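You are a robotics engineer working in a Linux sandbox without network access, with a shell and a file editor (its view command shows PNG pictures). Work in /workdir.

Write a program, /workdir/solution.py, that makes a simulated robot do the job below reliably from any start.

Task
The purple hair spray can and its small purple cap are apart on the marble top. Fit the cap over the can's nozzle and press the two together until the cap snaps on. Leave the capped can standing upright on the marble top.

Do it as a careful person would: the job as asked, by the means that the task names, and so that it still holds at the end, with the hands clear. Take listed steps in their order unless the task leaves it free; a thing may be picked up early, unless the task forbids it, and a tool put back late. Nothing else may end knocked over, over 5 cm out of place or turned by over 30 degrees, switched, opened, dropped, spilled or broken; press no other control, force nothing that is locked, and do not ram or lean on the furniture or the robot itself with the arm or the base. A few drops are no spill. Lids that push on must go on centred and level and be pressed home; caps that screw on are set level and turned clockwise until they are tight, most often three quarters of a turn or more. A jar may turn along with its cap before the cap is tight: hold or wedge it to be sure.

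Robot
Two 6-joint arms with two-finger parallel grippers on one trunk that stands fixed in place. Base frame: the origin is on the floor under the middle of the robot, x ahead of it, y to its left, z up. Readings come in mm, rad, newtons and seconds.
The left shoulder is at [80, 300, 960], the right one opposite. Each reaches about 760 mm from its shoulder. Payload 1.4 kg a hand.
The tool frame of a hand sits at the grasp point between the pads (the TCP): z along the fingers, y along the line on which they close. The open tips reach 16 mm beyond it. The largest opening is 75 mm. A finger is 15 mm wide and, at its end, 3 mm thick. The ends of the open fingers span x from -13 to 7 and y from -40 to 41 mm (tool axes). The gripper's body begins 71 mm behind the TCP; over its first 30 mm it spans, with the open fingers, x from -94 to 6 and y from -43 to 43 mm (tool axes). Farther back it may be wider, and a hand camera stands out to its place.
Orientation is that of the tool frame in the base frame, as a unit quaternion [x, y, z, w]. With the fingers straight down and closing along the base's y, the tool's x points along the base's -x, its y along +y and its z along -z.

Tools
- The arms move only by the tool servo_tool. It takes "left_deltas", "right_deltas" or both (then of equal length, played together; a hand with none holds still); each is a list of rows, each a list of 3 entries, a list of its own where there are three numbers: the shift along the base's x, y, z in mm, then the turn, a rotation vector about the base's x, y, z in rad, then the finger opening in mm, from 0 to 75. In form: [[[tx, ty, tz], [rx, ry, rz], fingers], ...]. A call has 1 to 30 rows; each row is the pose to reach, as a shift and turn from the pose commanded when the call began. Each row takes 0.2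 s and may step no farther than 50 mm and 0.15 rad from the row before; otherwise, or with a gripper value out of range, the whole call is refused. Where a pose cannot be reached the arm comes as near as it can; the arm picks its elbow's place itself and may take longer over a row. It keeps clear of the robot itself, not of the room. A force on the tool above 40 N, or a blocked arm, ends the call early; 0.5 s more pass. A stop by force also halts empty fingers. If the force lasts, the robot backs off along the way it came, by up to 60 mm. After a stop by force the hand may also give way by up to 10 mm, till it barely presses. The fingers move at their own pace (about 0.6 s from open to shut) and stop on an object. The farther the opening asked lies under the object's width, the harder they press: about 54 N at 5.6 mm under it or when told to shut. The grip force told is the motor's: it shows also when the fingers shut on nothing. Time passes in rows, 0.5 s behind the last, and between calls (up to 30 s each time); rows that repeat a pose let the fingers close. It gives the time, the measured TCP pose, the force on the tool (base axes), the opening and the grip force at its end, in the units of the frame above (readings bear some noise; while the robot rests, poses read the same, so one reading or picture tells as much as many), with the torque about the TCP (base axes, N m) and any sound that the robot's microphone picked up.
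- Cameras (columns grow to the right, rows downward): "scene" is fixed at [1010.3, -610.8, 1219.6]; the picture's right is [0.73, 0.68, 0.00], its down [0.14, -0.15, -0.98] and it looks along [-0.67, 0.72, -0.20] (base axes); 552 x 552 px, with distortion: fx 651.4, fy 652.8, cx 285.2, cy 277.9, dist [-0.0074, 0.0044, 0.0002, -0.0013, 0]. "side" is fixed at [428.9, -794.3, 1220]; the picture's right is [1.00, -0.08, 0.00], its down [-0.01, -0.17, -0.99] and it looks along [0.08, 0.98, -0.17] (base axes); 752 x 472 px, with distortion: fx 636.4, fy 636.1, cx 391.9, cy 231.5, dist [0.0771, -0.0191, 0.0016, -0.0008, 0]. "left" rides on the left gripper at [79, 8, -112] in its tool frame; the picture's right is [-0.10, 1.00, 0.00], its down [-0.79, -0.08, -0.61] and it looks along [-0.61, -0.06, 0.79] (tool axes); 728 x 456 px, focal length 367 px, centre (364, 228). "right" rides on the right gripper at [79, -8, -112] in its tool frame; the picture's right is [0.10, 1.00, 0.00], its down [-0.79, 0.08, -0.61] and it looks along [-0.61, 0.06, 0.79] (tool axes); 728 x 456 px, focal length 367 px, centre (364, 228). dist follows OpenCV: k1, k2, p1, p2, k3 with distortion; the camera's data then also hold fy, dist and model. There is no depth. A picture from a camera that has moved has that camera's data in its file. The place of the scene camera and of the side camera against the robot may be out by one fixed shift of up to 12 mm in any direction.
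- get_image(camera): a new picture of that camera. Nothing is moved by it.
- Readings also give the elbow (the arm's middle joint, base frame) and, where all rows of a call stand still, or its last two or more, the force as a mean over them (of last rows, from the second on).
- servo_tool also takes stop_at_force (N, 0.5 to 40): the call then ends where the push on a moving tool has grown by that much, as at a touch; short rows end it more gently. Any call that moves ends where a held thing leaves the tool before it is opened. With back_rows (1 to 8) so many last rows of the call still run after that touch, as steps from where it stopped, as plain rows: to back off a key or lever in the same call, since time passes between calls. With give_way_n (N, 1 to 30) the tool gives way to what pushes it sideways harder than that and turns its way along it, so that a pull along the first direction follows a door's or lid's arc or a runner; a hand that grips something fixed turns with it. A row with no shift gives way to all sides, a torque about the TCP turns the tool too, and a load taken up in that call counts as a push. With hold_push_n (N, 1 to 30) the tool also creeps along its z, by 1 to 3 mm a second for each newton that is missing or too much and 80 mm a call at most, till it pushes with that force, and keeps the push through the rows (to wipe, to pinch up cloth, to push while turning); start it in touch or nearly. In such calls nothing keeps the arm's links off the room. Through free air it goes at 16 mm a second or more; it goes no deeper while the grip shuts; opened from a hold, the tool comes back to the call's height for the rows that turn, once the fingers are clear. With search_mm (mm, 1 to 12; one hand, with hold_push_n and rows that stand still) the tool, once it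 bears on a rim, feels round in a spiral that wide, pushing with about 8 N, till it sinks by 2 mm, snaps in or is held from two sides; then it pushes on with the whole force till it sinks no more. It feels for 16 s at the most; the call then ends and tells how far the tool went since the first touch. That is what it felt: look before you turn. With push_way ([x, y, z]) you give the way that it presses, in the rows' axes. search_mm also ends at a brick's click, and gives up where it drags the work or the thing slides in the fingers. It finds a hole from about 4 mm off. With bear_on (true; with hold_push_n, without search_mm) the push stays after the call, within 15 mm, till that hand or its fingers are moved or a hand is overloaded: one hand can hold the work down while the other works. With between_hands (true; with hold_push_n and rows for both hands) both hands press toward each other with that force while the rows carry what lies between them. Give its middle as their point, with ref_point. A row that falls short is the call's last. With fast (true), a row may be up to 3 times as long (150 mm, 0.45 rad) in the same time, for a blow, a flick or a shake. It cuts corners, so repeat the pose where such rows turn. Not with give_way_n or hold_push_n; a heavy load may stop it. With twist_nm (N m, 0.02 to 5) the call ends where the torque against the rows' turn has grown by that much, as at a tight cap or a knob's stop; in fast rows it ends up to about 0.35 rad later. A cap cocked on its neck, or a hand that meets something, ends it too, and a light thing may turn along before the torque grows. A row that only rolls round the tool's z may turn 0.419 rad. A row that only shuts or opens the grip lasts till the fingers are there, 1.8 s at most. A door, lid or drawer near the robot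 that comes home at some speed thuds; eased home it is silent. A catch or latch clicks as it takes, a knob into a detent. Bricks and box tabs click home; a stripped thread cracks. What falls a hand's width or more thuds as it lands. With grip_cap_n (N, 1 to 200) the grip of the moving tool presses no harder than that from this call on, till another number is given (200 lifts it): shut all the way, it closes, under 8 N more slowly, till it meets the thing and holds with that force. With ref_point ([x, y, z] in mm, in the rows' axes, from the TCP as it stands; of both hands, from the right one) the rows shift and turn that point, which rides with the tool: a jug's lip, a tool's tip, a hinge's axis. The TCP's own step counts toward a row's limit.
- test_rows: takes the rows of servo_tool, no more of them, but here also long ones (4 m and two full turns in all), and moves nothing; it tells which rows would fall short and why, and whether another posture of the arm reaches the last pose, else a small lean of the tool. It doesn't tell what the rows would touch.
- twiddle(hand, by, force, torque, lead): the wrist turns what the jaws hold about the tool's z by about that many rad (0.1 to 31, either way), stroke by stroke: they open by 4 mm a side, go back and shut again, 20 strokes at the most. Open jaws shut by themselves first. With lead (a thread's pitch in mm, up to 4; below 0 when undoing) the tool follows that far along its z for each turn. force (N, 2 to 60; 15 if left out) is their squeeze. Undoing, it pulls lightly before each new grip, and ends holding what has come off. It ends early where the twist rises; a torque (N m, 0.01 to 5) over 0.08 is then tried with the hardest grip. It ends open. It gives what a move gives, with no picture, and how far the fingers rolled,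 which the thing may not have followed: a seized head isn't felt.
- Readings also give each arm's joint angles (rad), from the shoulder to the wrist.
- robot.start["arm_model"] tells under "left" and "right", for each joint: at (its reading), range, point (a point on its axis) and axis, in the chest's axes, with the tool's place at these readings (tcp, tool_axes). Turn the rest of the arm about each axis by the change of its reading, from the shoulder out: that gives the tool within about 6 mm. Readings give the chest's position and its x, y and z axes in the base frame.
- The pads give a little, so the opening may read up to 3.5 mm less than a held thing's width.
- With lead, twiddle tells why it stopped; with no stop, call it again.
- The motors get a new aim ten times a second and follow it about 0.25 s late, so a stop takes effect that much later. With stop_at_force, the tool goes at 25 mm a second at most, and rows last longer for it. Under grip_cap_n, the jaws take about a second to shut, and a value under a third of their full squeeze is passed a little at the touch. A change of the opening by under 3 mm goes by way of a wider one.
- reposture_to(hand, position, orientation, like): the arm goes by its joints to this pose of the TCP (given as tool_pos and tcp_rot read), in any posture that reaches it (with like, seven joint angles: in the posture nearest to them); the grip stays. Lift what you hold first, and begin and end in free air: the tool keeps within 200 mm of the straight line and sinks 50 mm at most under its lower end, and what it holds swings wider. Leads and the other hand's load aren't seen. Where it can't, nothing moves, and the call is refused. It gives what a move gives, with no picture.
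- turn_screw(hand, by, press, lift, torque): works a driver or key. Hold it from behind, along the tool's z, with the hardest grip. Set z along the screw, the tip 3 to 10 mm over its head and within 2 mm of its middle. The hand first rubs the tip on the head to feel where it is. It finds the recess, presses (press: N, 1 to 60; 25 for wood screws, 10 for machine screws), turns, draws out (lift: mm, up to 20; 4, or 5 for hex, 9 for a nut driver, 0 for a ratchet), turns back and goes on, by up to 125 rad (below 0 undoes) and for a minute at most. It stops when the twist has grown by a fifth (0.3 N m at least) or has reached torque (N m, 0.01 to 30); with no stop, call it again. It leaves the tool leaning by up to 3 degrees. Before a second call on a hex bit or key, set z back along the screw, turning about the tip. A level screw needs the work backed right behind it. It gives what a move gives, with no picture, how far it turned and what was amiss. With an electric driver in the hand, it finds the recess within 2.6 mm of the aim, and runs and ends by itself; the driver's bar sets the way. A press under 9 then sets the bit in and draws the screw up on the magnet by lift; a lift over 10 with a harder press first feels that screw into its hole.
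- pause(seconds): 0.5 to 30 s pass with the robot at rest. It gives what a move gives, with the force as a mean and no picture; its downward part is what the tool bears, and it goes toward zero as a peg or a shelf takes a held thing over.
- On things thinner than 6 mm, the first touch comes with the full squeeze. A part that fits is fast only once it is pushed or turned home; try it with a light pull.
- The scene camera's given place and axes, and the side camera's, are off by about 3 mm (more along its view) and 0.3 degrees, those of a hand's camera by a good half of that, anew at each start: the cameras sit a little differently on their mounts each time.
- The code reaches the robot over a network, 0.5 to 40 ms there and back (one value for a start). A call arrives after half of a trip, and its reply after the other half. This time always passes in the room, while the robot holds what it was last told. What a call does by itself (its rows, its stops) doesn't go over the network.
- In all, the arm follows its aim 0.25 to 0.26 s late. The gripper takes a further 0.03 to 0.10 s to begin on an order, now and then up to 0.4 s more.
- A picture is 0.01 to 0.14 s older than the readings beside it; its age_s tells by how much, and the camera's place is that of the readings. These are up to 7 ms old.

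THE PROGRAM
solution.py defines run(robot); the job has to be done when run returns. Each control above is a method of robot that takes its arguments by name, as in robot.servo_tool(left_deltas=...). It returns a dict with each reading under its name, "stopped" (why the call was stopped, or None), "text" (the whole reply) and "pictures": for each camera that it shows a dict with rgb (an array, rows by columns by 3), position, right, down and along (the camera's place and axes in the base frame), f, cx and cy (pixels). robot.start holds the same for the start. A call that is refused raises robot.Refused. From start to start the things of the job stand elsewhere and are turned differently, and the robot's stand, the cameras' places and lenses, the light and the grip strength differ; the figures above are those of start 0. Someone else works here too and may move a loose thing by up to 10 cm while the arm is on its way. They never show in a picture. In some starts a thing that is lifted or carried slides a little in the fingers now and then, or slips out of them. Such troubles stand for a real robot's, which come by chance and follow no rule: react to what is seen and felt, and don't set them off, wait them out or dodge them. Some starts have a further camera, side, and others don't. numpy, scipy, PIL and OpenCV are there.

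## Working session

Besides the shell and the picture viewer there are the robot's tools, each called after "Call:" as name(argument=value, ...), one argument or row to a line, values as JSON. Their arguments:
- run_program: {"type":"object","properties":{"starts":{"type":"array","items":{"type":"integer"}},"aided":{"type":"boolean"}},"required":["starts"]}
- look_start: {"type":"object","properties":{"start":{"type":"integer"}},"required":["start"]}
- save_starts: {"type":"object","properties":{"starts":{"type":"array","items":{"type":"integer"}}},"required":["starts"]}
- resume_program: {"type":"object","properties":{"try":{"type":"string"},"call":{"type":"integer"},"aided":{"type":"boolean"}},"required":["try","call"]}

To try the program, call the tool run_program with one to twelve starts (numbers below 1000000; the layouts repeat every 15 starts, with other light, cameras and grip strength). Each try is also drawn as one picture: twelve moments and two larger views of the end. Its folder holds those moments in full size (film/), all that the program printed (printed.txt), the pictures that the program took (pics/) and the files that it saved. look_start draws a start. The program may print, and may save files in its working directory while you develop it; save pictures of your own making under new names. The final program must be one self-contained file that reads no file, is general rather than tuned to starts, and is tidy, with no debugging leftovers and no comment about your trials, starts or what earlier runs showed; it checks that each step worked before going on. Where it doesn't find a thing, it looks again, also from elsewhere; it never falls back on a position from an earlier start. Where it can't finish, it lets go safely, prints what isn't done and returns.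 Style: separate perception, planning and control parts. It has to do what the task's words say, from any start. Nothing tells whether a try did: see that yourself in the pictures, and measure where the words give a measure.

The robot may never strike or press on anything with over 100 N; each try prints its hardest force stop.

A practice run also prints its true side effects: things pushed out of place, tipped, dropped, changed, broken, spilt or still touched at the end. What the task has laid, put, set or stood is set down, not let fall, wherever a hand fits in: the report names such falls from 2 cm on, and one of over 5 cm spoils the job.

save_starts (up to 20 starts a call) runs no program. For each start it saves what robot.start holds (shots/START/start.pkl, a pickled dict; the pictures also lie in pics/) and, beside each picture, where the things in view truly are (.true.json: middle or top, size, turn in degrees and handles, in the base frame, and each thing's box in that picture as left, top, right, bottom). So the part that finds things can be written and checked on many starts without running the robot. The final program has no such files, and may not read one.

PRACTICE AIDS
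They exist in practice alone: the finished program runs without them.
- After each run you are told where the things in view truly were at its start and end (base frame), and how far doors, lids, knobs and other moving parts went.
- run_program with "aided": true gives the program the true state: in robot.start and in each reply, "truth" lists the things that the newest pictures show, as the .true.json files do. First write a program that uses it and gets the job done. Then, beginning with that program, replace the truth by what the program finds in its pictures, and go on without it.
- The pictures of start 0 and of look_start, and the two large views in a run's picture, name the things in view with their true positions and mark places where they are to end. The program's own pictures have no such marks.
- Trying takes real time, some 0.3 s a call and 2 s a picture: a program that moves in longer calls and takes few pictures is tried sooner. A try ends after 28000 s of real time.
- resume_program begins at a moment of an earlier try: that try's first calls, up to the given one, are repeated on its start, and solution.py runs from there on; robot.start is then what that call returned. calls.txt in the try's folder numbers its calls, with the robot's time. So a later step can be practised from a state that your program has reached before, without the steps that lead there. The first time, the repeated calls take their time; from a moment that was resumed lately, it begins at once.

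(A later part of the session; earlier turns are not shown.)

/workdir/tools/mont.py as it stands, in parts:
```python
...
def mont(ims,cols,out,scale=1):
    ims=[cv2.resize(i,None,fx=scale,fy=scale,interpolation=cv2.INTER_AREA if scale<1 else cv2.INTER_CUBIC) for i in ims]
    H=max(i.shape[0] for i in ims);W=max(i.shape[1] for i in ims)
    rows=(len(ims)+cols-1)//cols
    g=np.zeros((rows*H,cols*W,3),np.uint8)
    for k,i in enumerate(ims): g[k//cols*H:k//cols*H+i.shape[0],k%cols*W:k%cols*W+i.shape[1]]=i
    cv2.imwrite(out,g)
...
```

Call:
run_program(
  starts=[1,2,4,8,10,12],
  aided=true,
)

```text
start 1: the program ran to its end; ended at 18 s after 24 calls; force stops 0; side effects: none; picture: runs/003_start1/film.png
truly, at the start (base frame, mm): hair spray can middle [497.0, -210.0, 937.0], turned -66.0 degrees; lid middle [550.0, 80.0, 881.0], turned -90.0 degrees; sponge middle [720.0, -270.0, 876.0]; top left drawer middle [626.0, 475.0, 693.0], slid to -0.0 (shut 0.0, open 420.0); plastic cup middle [740.0, -400.0, 910.0], turned -90.0 degrees; top right drawer middle [626.0, -565.0, 693.0], slid to 0.0 (shut 0.0, open 420.0); squeegee middle [770.0, 150.0, 872.0], turned -90.0 degrees; right cupboard door middle [421.0, -196.0, 462.0], turned to 0.0 degrees (shut 0.0, open 105.0)
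truly, at the end (base frame, mm): hair spray can middle [497.0, -210.0, 937.0], turned -66.0 degrees; lid middle [550.0, 80.0, 881.0], turned -90.0 degrees; sponge middle [720.0, -270.0, 876.0]; plastic cup middle [740.0, -400.0, 910.0], turned -90.0 degrees
truly, parts that move: top left drawer slides from 0 (shut) to 420 (open) mm: -0 at the start, -0 to -0 on the way, -0 at the end; top right drawer slides from 0 (shut) to 420 (open) mm: 0 at the start, 0 to 0 on the way, 0 at the end; right cupboard door turns from 0 (shut) to 105 (open) degrees: 0 at the start, 0 to 0 on the way, 0 at the end
left t 3.5 goto [ 367.55  161.92 1020.  ] err [-1.15 -1.32  4.5 ] rot [-0.67  0.15 -0.11] F [4.3, -0.8, 3.4] T [0.0, 0.09, -0.05] stop None pics []
left t 4.9 goto [440.53 129.15 950.  ] err [-2.13  0.95  2.6 ] rot [ 0.3  -0.49  0.61] F [-4.6, 1.1, -0.3] T [0.01, 0.14, 0.03] stop None pics []
left t 6.1 goto [504.39 100.48 925.  ] err [-1.29  2.42 -4.  ] rot [0.26 0.73 0.1 ] F [-8.0, 2.7, -0.9] T [0.02, 0.05, 0.09] stop None pics []
left t 7.3 goto [440.53 129.15 980.  ] err [ 5.57 -0.75 -5.2 ] rot [ 0.16 -0.41 -0.38] F [-5.5, 1.9, -5.0] T [-0.02, -0.11, -0.05] stop None pics []
left t 8.9 goto [ 349.3   170.11 1050.  ] err [ 3.8  -4.91 10.2 ] rot [-0.68 -1.26 -0.49] F [2.3, 0.4, 2.7] T [-0.05, -0.09, -0.07] stop None pics []
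right t 11.3 goto [ 271.73 -256.39 1000.  ] err [ 1.57 -0.11  3.5 ] rot [-0.03 -0.3  -0.1 ] F [0.8, 0.2, 2.8] T [-0.01, 0.11, -0.04] stop None pics []
right t 12.8 goto [ 350.08 -240.26  940.  ] err [-4.38  1.06 -3.7 ] rot [0.07 0.04 0.24] F [-2.3, -0.9, -1.1] T [-0.02, 0.05, 0.05] stop None pics []
right t 14.0 goto [ 379.47 -234.21  930.  ] err [4.23 0.41 6.4 ] rot [ 0.08 -0.6   0.02] F [-3.1, 1.1, 0.7] T [0.0, 0.01, -0.06] stop None pics []
right t 15.0 goto [ 428.44 -224.12  935.  ] err [-2.24 -1.28 -5.7 ] rot [-0.07  0.32  0.12] F [-4.4, -0.3, -0.8] T [-0.05, 0.01, 0.01] stop None pics []
right t 16.6 goto [ 379.47 -234.21 1060.  ] err [ 1.93  1.01 -3.2 ] rot [-0.1   0.05 -0.03] F [0.6, 0.1, -0.3] T [0.01, -0.07, -0.02] stop None pics []
right t 17.8 goto [ 448.03 -220.09 1055.  ] err [-4.13 -0.81  2.9 ] rot [-0.03 -0.09  0.13] F [-3.2, -1.4, -2.8] T [-0.03, 0.0, 0.01] stop None pics []

start 2: the program ran to its end; ended at 17 s after 24 calls; force stops 0; side effects: none; picture: runs/003_start2/film.png
truly, at the start (base frame, mm): hair spray can middle [560.0, -73.0, 937.0], turned 126.0 degrees; lid middle [500.0, 80.0, 881.0], turned -90.0 degrees; sponge middle [670.0, -270.0, 876.0]; plastic cup middle [690.0, -400.0, 910.0], turned -90.0 degrees; top left drawer middle [576.0, 475.0, 693.0], slid to -0.0 (shut 0.0, open 420.0); top right drawer middle [576.0, -565.0, 693.0], slid to 0.0 (shut 0.0, open 420.0); squeegee middle [720.0, 150.0, 872.0], turned -90.0 degrees; microfibre cloth middle [761.0, 509.0, 863.0], its own corners [[595.0, 679.0, 863.0], [593.0, 355.0, 863.0], [916.0, 347.0, 865.0], [918.0, 670.0, 863.0]], 100% lying open; bud vase middle [830.0, -250.0, 935.0], turned -90.0 degrees; right cupboard door middle [371.0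, -196.0, 462.0], turned to 0.0 degrees (shut 0.0, open 105.0)
truly, at the end (base frame, mm): hair spray can middle [560.0, -73.0, 937.0], turned 126.0 degrees; lid middle [500.0, 80.0, 881.0], turned -90.0 degrees; sponge middle [670.0, -270.0, 876.0]; plastic cup middle [690.0, -400.0, 910.0], turned -90.0 degrees; bud vase middle [830.0, -250.0, 935.0], turned -90.0 degrees; toothbrush middle [845.0, -60.0, 868.0], turned -87.0 degrees; squeegee middle [720.0, 150.0, 872.0], turned -90.0 degrees; bathroom spray trigger middle [937.0, -106.0, 1085.0], turned to -0.0 degrees (shut 0.0, open 20.0); glass spray trigger middle [929.0, 40.0, 1085.0], turned to -0.0 degrees (shut 0.0, open 20.0); bathroom spray middle [950.0, -140.0, 995.0], turned -70.0 degrees
truly, parts that move: top left drawer slides from 0 (shut) to 420 (open) mm: -0 at the start, -0 to -0 on the way, -0 at the end; top right drawer slides from 0 (shut) to 420 (open) mm: 0 at the start, 0 to 0 on the way, 0 at the end; right cupboard door turns from 0 (shut) to 105 (open) degrees: 0 at the start, 0 to 0 on the way, 0 at the end; bathroom spray trigger turns from 0 (shut) to 20 (open) degrees: -0 at the start, -0 to -0 on the way, -0 at the end; glass spray trigger turns from 0 (shut) to 20 (open) degrees: -0 at the start, -0 to -0 on the way, -0 at the end
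left t 3.7 goto [ 321.11  169.44 1020.  ] err [ 0.29 -1.34  4.6 ] rot [-0.35 -0.09  0.16] F [4.0, -0.4, 3.1] T [-0.02, 0.12, 0.0] stop None pics []
left t 5.0 goto [392.67 133.67 950.  ] err [-2.17  0.93  0.2 ] rot [-0.37 -0.77 -0.18] F [-3.8, 2.0, -0.3] T [-0.08, 0.06, 0.06] stop None pics []
left t 6.1 goto [455.28 102.36 925.  ] err [-1.18  2.24 -0.3 ] rot [ 0.42  0.1  -0.05] F [-6.9, 3.8, -1.7] T [-0.05, -0.03, -0.03] stop None pics []
left t 7.3 goto [392.67 133.67 980.  ] err [ 4.33 -1.77 -7.1 ] rot [ 0.24  0.53 -0.22] F [0.6, -0.7, -2.8] T [-0.04, -0.03, 0.02] stop None pics []
left t 8.8 goto [ 303.23  178.39 1050.  ] err [ 1.47 -1.19 10.3 ] rot [-0.38 -0.87  0.08] F [1.8, -2.4, 2.9] T [-0.07, -0.07, -0.02] stop None pics []
right t 11.1 goto [ 350.57 -168.08 1000.  ] err [-1.77 -1.22  3.7 ] rot [ 0.08  0.17 -0.26] F [3.9, 1.8, 2.3] T [0.0, 0.12, -0.03] stop None pics []
right t 12.5 goto [ 423.42 -135.01  940.  ] err [-2.22  0.31 -0.7 ] rot [ 0.13 -0.33  0.06] F [-4.6, -2.9, -2.5] T [-0.01, -0.04, 0.05] stop None pics []
right t 13.6 goto [ 450.73 -122.61  930.  ] err [3.07 2.51 6.7 ] rot [ 0.02 -0.54  0.28] F [0.3, 0.3, 2.6] T [-0.05, 0.09, 0.01] stop None pics []
right t 14.5 goto [ 496.26 -101.94  935.  ] err [-0.66 -1.36 -2.7 ] rot [ 0.06 -0.48  0.16] F [-6.7, -3.5, 0.3] T [-0.03, -0.1, 0.04] stop None pics []
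right t 16.1 goto [ 450.73 -122.61 1060.  ] err [  1.07  -1.29 -10.5 ] rot [-0.51  1.32 -0.18] F [-0.2, 0.7, -2.7] T [0.01, -0.11, -0.04] stop None pics []
right t 17.3 goto [ 514.47  -93.67 1055.  ] err [-1.47 -1.53  7.8 ] rot [ 0.38 -0.79  0.  ] F [-6.8, -5.2, -4.7] T [0.04, -0.11, 0.07] stop None pics []

start 4: the program ran to its end; ended at 18 s after 24 calls; force stops 0; side effects: none; picture: runs/003_start4/film.png
truly, at the start (base frame, mm): hair spray can middle [539.0, -108.0, 937.0], turned 150.0 degrees; lid middle [500.0, 80.0, 881.0], turned -90.0 degrees; sponge middle [670.0, -270.0, 876.0]; plastic cup middle [690.0, -400.0, 910.0], turned -90.0 degrees; squeegee middle [720.0, 150.0, 872.0], turned -90.0 degrees; microfibre cloth middle [761.0, 509.0, 863.0], its own corners [[595.0, 679.0, 863.0], [593.0, 355.0, 863.0], [916.0, 347.0, 865.0], [918.0, 670.0, 863.0]], 100% lying open; bud vase middle [830.0, -250.0, 935.0], turned -90.0 degrees; right cupboard door middle [371.0, -196.0, 462.0], turned to 0.0 degrees (shut 0.0, open 105.0)
truly, at the end (base frame, mm): hair spray can middle [539.0, -108.0, 937.0], turned 150.0 degrees; lid middle [500.0, 80.0, 881.0], turned -90.0 degrees; sponge middle [670.0, -270.0, 876.0]; plastic cup middle [690.0, -400.0, 910.0], turned -90.0 degrees; bud vase middle [830.0, -250.0, 935.0], turned -90.0 degrees; toothbrush middle [845.0, -60.0, 868.0], turned -87.0 degrees; squeegee middle [720.0, 150.0, 872.0], turned -90.0 degrees; bathroom spray trigger middle [937.0, -106.0, 1085.0], turned to -0.0 degrees (shut 0.0, open 20.0)
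truly, parts that move: right cupboard door turns from 0 (shut) to 105 (open) degrees: 0 at the start, 0 to 0 on the way, 0 at the end; bathroom spray trigger turns from 0 (shut) to 20 (open) degrees: -0 at the start, -0 to -0 on the way, -0 at the end
left t 3.7 goto [ 321.11  169.44 1020.  ] err [0.89 2.16 5.2 ] rot [-0.25 -0.12  0.2 ] F [4.5, 0.1, 3.9] T [-0.01, 0.07, 0.0] stop None pics []
left t 5.1 goto [392.67 133.67 950.  ] err [-0.67 -0.27  3.6 ] rot [-0.23 -0.8  -0.24] F [-1.7, 0.6, 2.2] T [0.07, 0.12, -0.04] stop None pics []
left t 6.2 goto [455.28 102.36 925.  ] err [-1.48 -0.46 -4.3 ] rot [ 0.11  0.17 -0.18] F [-5.0, 2.7, -0.7] T [0.0, -0.04, -0.03] stop None pics []
left t 7.6 goto [392.67 133.67 980.  ] err [ 0.63 -0.67 -7.7 ] rot [0.37 0.87 0.03] F [-0.2, 0.9, -4.6] T [-0.06, -0.05, -0.01] stop None pics []
left t 9.2 goto [ 303.23  178.39 1050.  ] err [ 3.57 -2.19  9.5 ] rot [-0.49 -1.44  0.36] F [0.3, -0.4, 0.5] T [-0.02, -0.07, 0.0] stop None pics []
right t 11.5 goto [ 325.51 -193.57 1000.  ] err [-1.71  0.67  3.4 ] rot [ 0.67 -0.01 -0.23] F [3.0, -0.3, 2.2] T [0.01, 0.09, 0.0] stop None pics []
right t 12.9 goto [ 399.77 -163.81  940.  ] err [-4.47 -1.49 -2.2 ] rot [-0.29 -0.36  0.37] F [-5.7, -1.4, -1.5] T [-0.01, 0.06, -0.05] stop None pics []
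right t 14.0 goto [ 427.61 -152.65  930.  ] err [5.69 2.35 6.  ] rot [-0.13 -0.66  0.13] F [-1.3, 0.3, 2.7] T [-0.03, 0.11, -0.01] stop None pics []
right t 15.0 goto [ 474.03 -134.04  935.  ] err [-0.73 -0.46 -1.  ] rot [ 0.12 -0.61  0.13] F [-4.1, -0.9, 0.3] T [-0.01, -0.08, 0.01] stop None pics []
right t 16.6 goto [ 427.61 -152.65 1060.  ] err [  0.29  -0.45 -10.6 ] rot [-0.29  1.1  -0.12] F [-0.2, -0.1, -1.9] T [0.02, -0.08, 0.05] stop None pics []
right t 17.7 goto [ 492.59 -126.6  1055.  ] err [-1.89 -1.1   8.3 ] rot [ 0.34 -0.56 -0.24] F [-6.4, -2.5, -3.8] T [-0.01, -0.08, 0.0] stop None pics []

start 8: the program ran to its end; ended at 18 s after 24 calls; force stops 0; side effects: none; picture: runs/003_start8/film.png
truly, at the start (base frame, mm): hair spray can middle [459.0, -98.0, 937.0], turned -175.0 degrees; lid middle [550.0, 30.0, 881.0], turned -90.0 degrees; top left drawer middle [626.0, 425.0, 693.0], slid to -0.0 (shut 0.0, open 420.0); sponge middle [720.0, -320.0, 876.0]; right cupboard door middle [421.0, -246.0, 462.0], turned to 0.0 degrees (shut 0.0, open 105.0); top right drawer middle [626.0, -615.0, 693.0], slid to 0.0 (shut 0.0, open 420.0); microfibre cloth middle [811.0, 459.0, 863.0], its own corners [[645.0, 629.0, 863.0], [643.0, 305.0, 863.0], [966.0, 297.0, 865.0], [968.0, 620.0, 863.0]], 100% lying open; squeegee middle [770.0, 100.0, 872.0], turned -90.0 degrees
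truly, at the end (base frame, mm): hair spray can middle [459.0, -98.0, 937.0], turned -175.0 degrees; lid middle [550.0, 30.0, 881.0], turned -90.0 degrees; sponge middle [720.0, -320.0, 876.0]
truly, parts that move: top left drawer slides from 0 (shut) to 420 (open) mm: -0 at the start, -0 to -0 on the way, -0 at the end; right cupboard door turns from 0 (shut) to 105 (open) degrees: 0 at the start, 0 to 0 on the way, 0 at the end; top right drawer slides from 0 (shut) to 420 (open) mm: 0 at the start, 0 to 0 on the way, 0 at the end
left t 3.7 goto [ 374.83  126.52 1020.  ] err [ 0.87 -0.62  4.3 ] rot [-0.25 -0.23 -0.04] F [3.2, -0.9, 2.1] T [-0.01, 0.07, 0.0] stop None pics []
left t 5.0 goto [444.9   87.91 950.  ] err [-5.    2.39 -0.5 ] rot [-0.05 -0.06 -0.13] F [-5.4, 3.3, -1.8] T [0.01, 0.11, 0.0] stop None pics []
left t 6.2 goto [506.21  54.13 925.  ] err [ 1.89 -2.13  2.1 ] rot [-0.44 -0.71 -0.2 ] F [-8.3, 4.3, -1.2] T [-0.04, 0.06, -0.03] stop None pics []
left t 7.3 goto [444.9   87.91 980.  ] err [ 3.1  -0.01 -8.8 ] rot [0.88 0.95 0.12] F [3.1, -1.8, -1.7] T [-0.11, -0.03, -0.01] stop None pics []
left t 8.8 goto [ 357.32  136.17 1050.  ] err [0.48 0.23 7.5 ] rot [-0.13 -0.63  0.05] F [3.6, -2.1, 3.7] T [0.09, 0.01, -0.01] stop None pics []
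right t 11.4 goto [ 253.8  -201.89 1000.  ] err [ 2.7  -1.31  5.4 ] rot [ 0.15 -0.45 -0.04] F [1.5, -0.9, 3.2] T [-0.02, 0.03, 0.07] stop None pics []
right t 12.7 goto [ 325.17 -165.75  940.  ] err [-3.87 -2.55 -5.2 ] rot [-0.18  0.4   0.08] F [-2.0, -1.1, -1.3] T [-0.06, 0.04, -0.01] stop None pics []
right t 13.9 goto [ 351.94 -152.2   930.  ] err [5.26 2.2  6.9 ] rot [ 0.1  -0.74 -0.16] F [2.2, -0.6, 2.0] T [-0.07, 0.07, 0.03] stop None pics []
right t 14.8 goto [ 396.55 -129.62  935.  ] err [-2.45 -2.38 -3.7 ] rot [-0.1   0.11  0.1 ] F [-4.2, -2.7, -0.4] T [0.02, 0.04, -0.02] stop None pics []
right t 16.4 goto [ 351.94 -152.2  1060.  ] err [ 0.96  2.4  -2.9 ] rot [0.06 0.26 0.26] F [1.0, -0.9, -3.7] T [0.04, -0.1, 0.03] stop None pics []
right t 17.5 goto [ 414.39 -120.58 1055.  ] err [-3.69 -0.82  1.6 ] rot [ 0.18 -0.08 -0.1 ] F [-3.1, -3.0, -2.6] T [-0.04, 0.07, 0.05] stop None pics []

start 10: the program ran to its end; ended at 18 s after 24 calls; force stops 0; side effects: none; picture: runs/003_start10/film.png
truly, at the start (base frame, mm): hair spray can middle [533.0, -154.0, 937.0], turned -13.0 degrees; lid middle [550.0, 30.0, 881.0], turned -90.0 degrees; sponge middle [720.0, -320.0, 876.0]; top left drawer middle [626.0, 425.0, 693.0], slid to -0.0 (shut 0.0, open 420.0); plastic cup middle [740.0, -450.0, 910.0], turned -90.0 degrees; right cupboard door middle [421.0, -246.0, 462.0], turned to 0.0 degrees (shut 0.0, open 105.0); top right drawer middle [626.0, -615.0, 693.0], slid to 0.0 (shut 0.0, open 420.0); squeegee middle [770.0, 100.0, 872.0], turned -90.0 degrees; microfibre cloth middle [811.0, 459.0, 863.0], its own corners [[645.0, 629.0, 863.0], [643.0, 305.0, 863.0], [966.0, 297.0, 865.0], [968.0, 620.0, 863.0]], 100% lying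 open
truly, at the end (base frame, mm): hair spray can middle [533.0, -154.0, 937.0], turned -13.0 degrees; lid middle [550.0, 30.0, 881.0], turned -90.0 degrees; sponge middle [720.0, -320.0, 876.0]; plastic cup middle [740.0, -450.0, 910.0], turned -90.0 degrees
truly, parts that move: top left drawer slides from 0 (shut) to 420 (open) mm: -0 at the start, -0 to -0 on the way, -0 at the end; right cupboard door turns from 0 (shut) to 105 (open) degrees: 0 at the start, 0 to 0 on the way, 0 at the end; top right drawer slides from 0 (shut) to 420 (open) mm: 0 at the start, 0 to 0 on the way, 0 at the end
left t 3.7 goto [ 374.83  126.52 1020.  ] err [ 2.27 -0.02  3.3 ] rot [-0.48  0.25  0.2 ] F [4.9, -1.8, 4.0] T [-0.01, 0.15, 0.02] stop None pics []
left t 5.1 goto [444.9   87.91 950.  ] err [-5.2   4.39 -2.5 ] rot [ 0.37  0.36 -0.24] F [-4.8, 1.5, -1.8] T [0.05, 0.12, 0.04] stop None pics []
left t 6.3 goto [506.21  54.13 925.  ] err [-0.31  0.47  2.8 ] rot [-0.21 -0.5  -0.01] F [-4.5, 2.4, 0.7] T [0.0, 0.07, -0.03] stop None pics []
left t 7.5 goto [444.9   87.91 980.  ] err [ 4.1  -3.61 -7.8 ] rot [ 0.15 -0.35 -0.23] F [1.7, -0.9, -1.4] T [-0.04, -0.06, -0.02] stop None pics []
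left t 9.1 goto [ 357.32  136.17 1050.  ] err [ 3.18 -1.17  8.6 ] rot [-0.53 -0.53  0.13] F [4.9, -1.2, 4.7] T [0.0, 0.06, -0.08] stop None pics []
right t 11.5 goto [ 313.23 -221.84 1000.  ] err [-0.43  2.34  1.8 ] rot [ 0.24 -0.16  0.36] F [0.6, -1.8, 0.3] T [0.0, 0.01, 0.12] stop None pics []
right t 12.9 goto [ 389.67 -198.24  940.  ] err [-1.37  1.34 -3.8 ] rot [-0.32 -0.25 -0.03] F [-4.1, -1.1, -1.1] T [-0.06, 0.12, 0.1] stop None pics []
right t 14.1 goto [ 418.34 -189.39  930.  ] err [ 3.76 -1.71  2.9 ] rot [ 0.21 -0.12 -0.33] F [-1.0, 1.5, 1.0] T [-0.08, 0.11, -0.03] stop None pics []
right t 15.1 goto [ 466.11 -174.65  935.  ] err [-5.41 -2.45 -3.2 ] rot [0.05 0.22 0.13] F [-6.2, -2.7, 0.1] T [0.01, 0.04, 0.0] stop None pics []
right t 16.7 goto [ 418.34 -189.39 1060.  ] err [ 4.56  3.19 -2.4 ] rot [-0.33  0.19  0.09] F [0.9, -1.7, -2.9] T [0.05, -0.14, 0.07] stop None pics []
right t 17.9 goto [ 485.22 -168.75 1055.  ] err [-4.42 -0.95  0.8 ] rot [ 0.02 -0.12 -0.02] F [-6.9, -2.0, -5.0] T [-0.09, 0.02, -0.04] stop None pics []

start 12: the program ran to its end; ended at 18 s after 24 calls; force stops 0; side effects: none; picture: runs/003_start12/film.png
truly, at the start (base frame, mm): hair spray can middle [489.0, -159.0, 937.0], turned -64.0 degrees; lid middle [500.0, 80.0, 881.0], turned -90.0 degrees; sponge middle [670.0, -270.0, 876.0]; top left drawer middle [576.0, 475.0, 693.0], slid to -0.0 (shut 0.0, open 420.0); top right drawer middle [576.0, -565.0, 693.0], slid to 0.0 (shut 0.0, open 420.0); squeegee middle [720.0, 150.0, 872.0], turned -90.0 degrees; microfibre cloth middle [761.0, 509.0, 863.0], its own corners [[595.0, 679.0, 863.0], [593.0, 355.0, 863.0], [916.0, 347.0, 865.0], [918.0, 670.0, 863.0]], 100% lying open; bud vase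 middle [830.0, -250.0, 935.0], turned -90.0 degrees; right cupboard door middle [371.0, -196.0, 462.0], turned to 0.0 degrees (shut 0.0, open 105.0)
truly, at the end (base frame, mm): hair spray can middle [489.0, -159.0, 937.0], turned -64.0 degrees; lid middle [500.0, 80.0, 881.0], turned -90.0 degrees; sponge middle [670.0, -270.0, 876.0]; plastic cup middle [690.0, -400.0, 910.0], turned -90.0 degrees; bud vase middle [830.0, -250.0, 935.0], turned -90.0 degrees
truly, parts that move: top left drawer slides from 0 (shut) to 420 (open) mm: -0 at the start, -0 to -0 on the way, -0 at the end; top right drawer slides from 0 (shut) to 420 (open) mm: 0 at the start, 0 to 0 on the way, 0 at the end; right cupboard door turns from 0 (shut) to 105 (open) degrees: 0 at the start, 0 to 0 on the way, 0 at the end
left t 3.7 goto [ 321.11  169.44 1020.  ] err [-0.61 -0.34  3.3 ] rot [-0.57 -0.3  -0.04] F [2.7, -0.4, 2.8] T [-0.04, 0.13, -0.03] stop None pics []
left t 5.1 goto [392.67 133.67 950.  ] err [-1.67  0.13  1.4 ] rot [-0.22 -0.39 -0.01] F [-1.7, -0.3, 1.9] T [0.02, 0.09, 0.0] stop None pics []
left t 6.3 goto [455.28 102.36 925.  ] err [-0.48  0.54 -2.1 ] rot [ 0.36  0.33 -0.11] F [-6.4, 2.5, -0.3] T [-0.02, 0.04, 0.03] stop None pics []
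left t 7.5 goto [392.67 133.67 980.  ] err [ 1.63  0.33 -5.1 ] rot [ 0.27  0.15 -0.2 ] F [0.7, -0.6, -2.1] T [-0.07, -0.07, 0.0] stop None pics []
left t 9.1 goto [ 303.23  178.39 1050.  ] err [ 4.67 -2.09  9.  ] rot [-0.48 -1.01 -0.08] F [1.5, 0.0, 2.8] T [-0.07, -0.07, -0.05] stop None pics []
right t 11.5 goto [ 270.5  -230.81 1000.  ] err [ 2.2  -2.09  3.1 ] rot [ 0.24 -0.57 -0.21] F [-0.4, -2.8, -0.3] T [-0.01, -0.01, 0.09] stop None pics []
right t 12.9 goto [ 346.5  -205.84  940.  ] err [-3.1   1.24 -2.9 ] rot [-0.44  0.23  0.41] F [-3.0, -2.1, -2.6] T [-0.07, 0.04, 0.04] stop None pics []
right t 14.2 goto [ 375.   -196.47  930.  ] err [3.2  1.47 6.3 ] rot [ 0.38 -0.35  0.14] F [2.0, 2.3, 2.9] T [-0.07, 0.05, -0.04] stop None pics []
right t 15.2 goto [ 422.5  -180.86  935.  ] err [-4.4  -1.64 -6.1 ] rot [ 0.04  0.17 -0.39] F [-3.7, -1.1, -1.0] T [-0.04, 0.01, 0.04] stop None pics []
right t 16.8 goto [ 375.   -196.47 1060.  ] err [ 3.7  -1.03 -3.  ] rot [ 0.    0.19 -0.03] F [-1.1, -0.4, -2.8] T [0.06, -0.07, -0.04] stop None pics []
right t 17.9 goto [ 441.5  -174.61 1055.  ] err [-3.   -0.29  4.1 ] rot [-0.22  0.    0.24] F [-3.8, -2.0, -4.1] T [0.02, 0.03, 0.03] stop None pics []
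```

```bash
cd /workdir && cat > tools/t2.py <<'E'
import sys; sys.path.insert(0,'/workdir/exp'); sys.path.insert(0,'/workdir/tools')
from per import *; import pickle,glob; from mont import mont
ims=[]
for s in (1,2,4,8,10,12):
  for k in (1,2,6,7,8,10):
    f=glob.glob(f'runs/003_start{s}/shot_{k:03d}*.pkl')[0]
    d=pickle.load(open(f,'rb')); im=d['pic']['rgb'][...,::-1].copy()
    ims.append(np.ascontiguousarray(im[::-1,::-1][130:,220:520]))
mont(ims,6,'view/m.png',0.9)
E
python3 tools/t2.py
```

```text
(no output)
```

View /workdir/view/m.png

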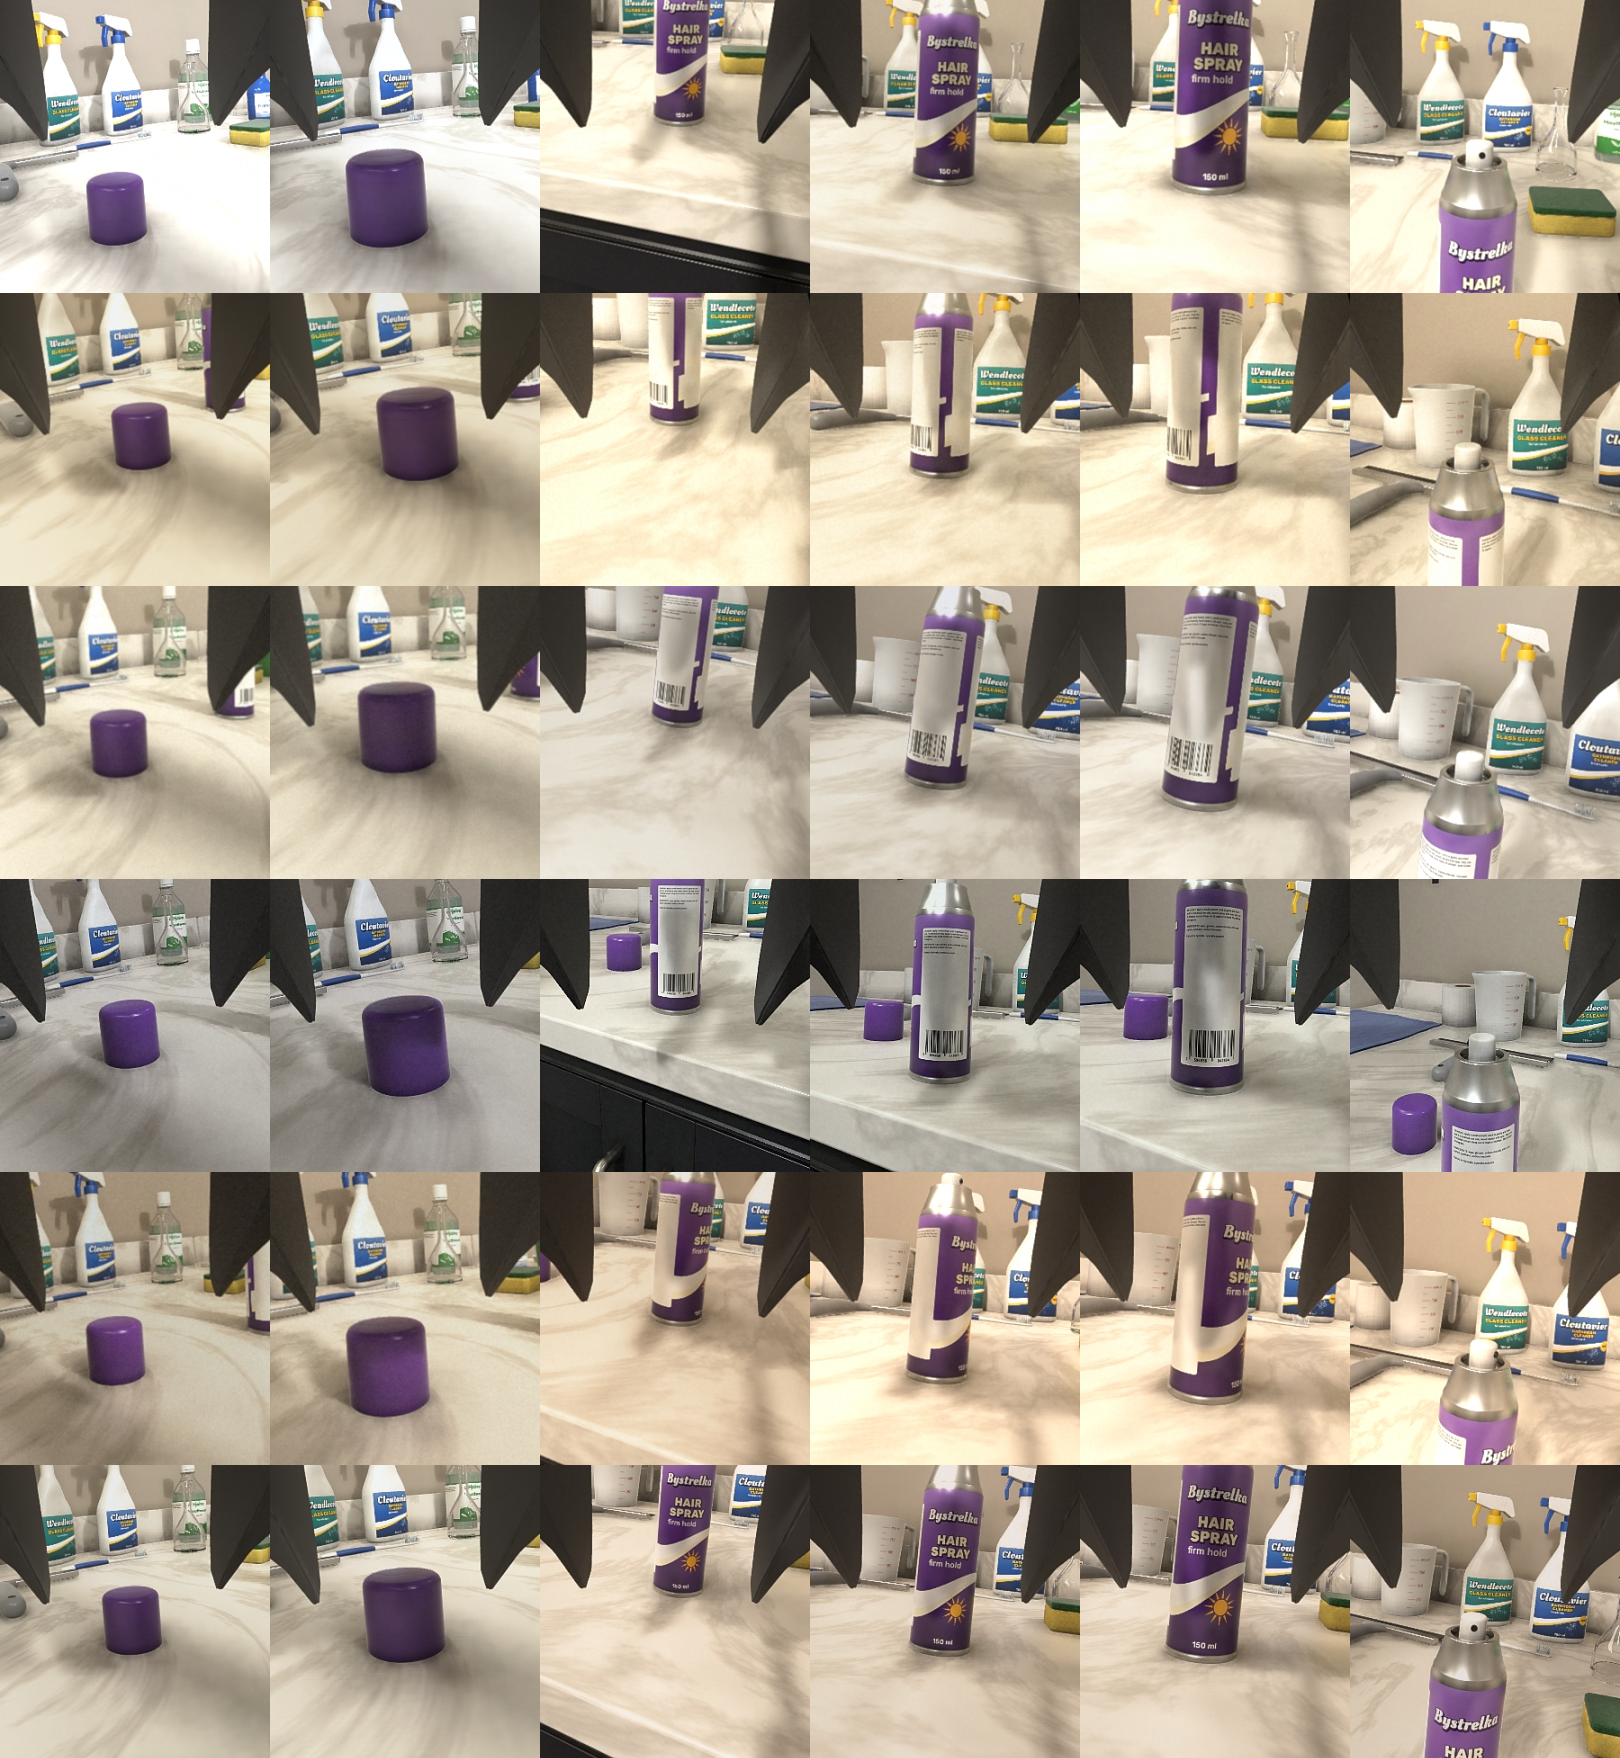

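```bash
cd /workdir && cat > tools/t3.py <<'E'
import sys; sys.path.insert(0,'/workdir/exp'); sys.path.insert(0,'/workdir/tools')
from per import *; import pickle,glob; from mont import mont
ims=[]
def crop(f,box):
    d=pickle.load(open(glob.glob(f)[0],'rb')); im=d['pic']['rgb'][::-1,::-1].astype(np.float32)
    x,y=box; c=im[y:y+130,x:x+130]
    p=(np.minimum(c[...,0],c[...,2])-c[...,1])
    return [c[...,::-1].astype(np.uint8), cv2.cvtColor(np.clip(p*2+100,0,255).astype(np.uint8),cv2.COLOR_GRAY2BGR)]
L=[crop('runs/002_start0/shot_002*',(303,193)),crop('runs/003_start8/shot_002*',(308,245)),crop('runs/003_start10/shot_010*',(295,310)),crop('runs/003_start4/shot_010*',(280,305))]
ims=[l[0] for l in L]+[l[1] for l in L]
ims=[cv2.resize(i,None,fx=3,fy=3,interpolation=cv2.INTER_NEAREST) for i in ims]
mont(ims,4,'view/m.png',1)
E
python3 tools/t3.py
```

```text
(no output)
```

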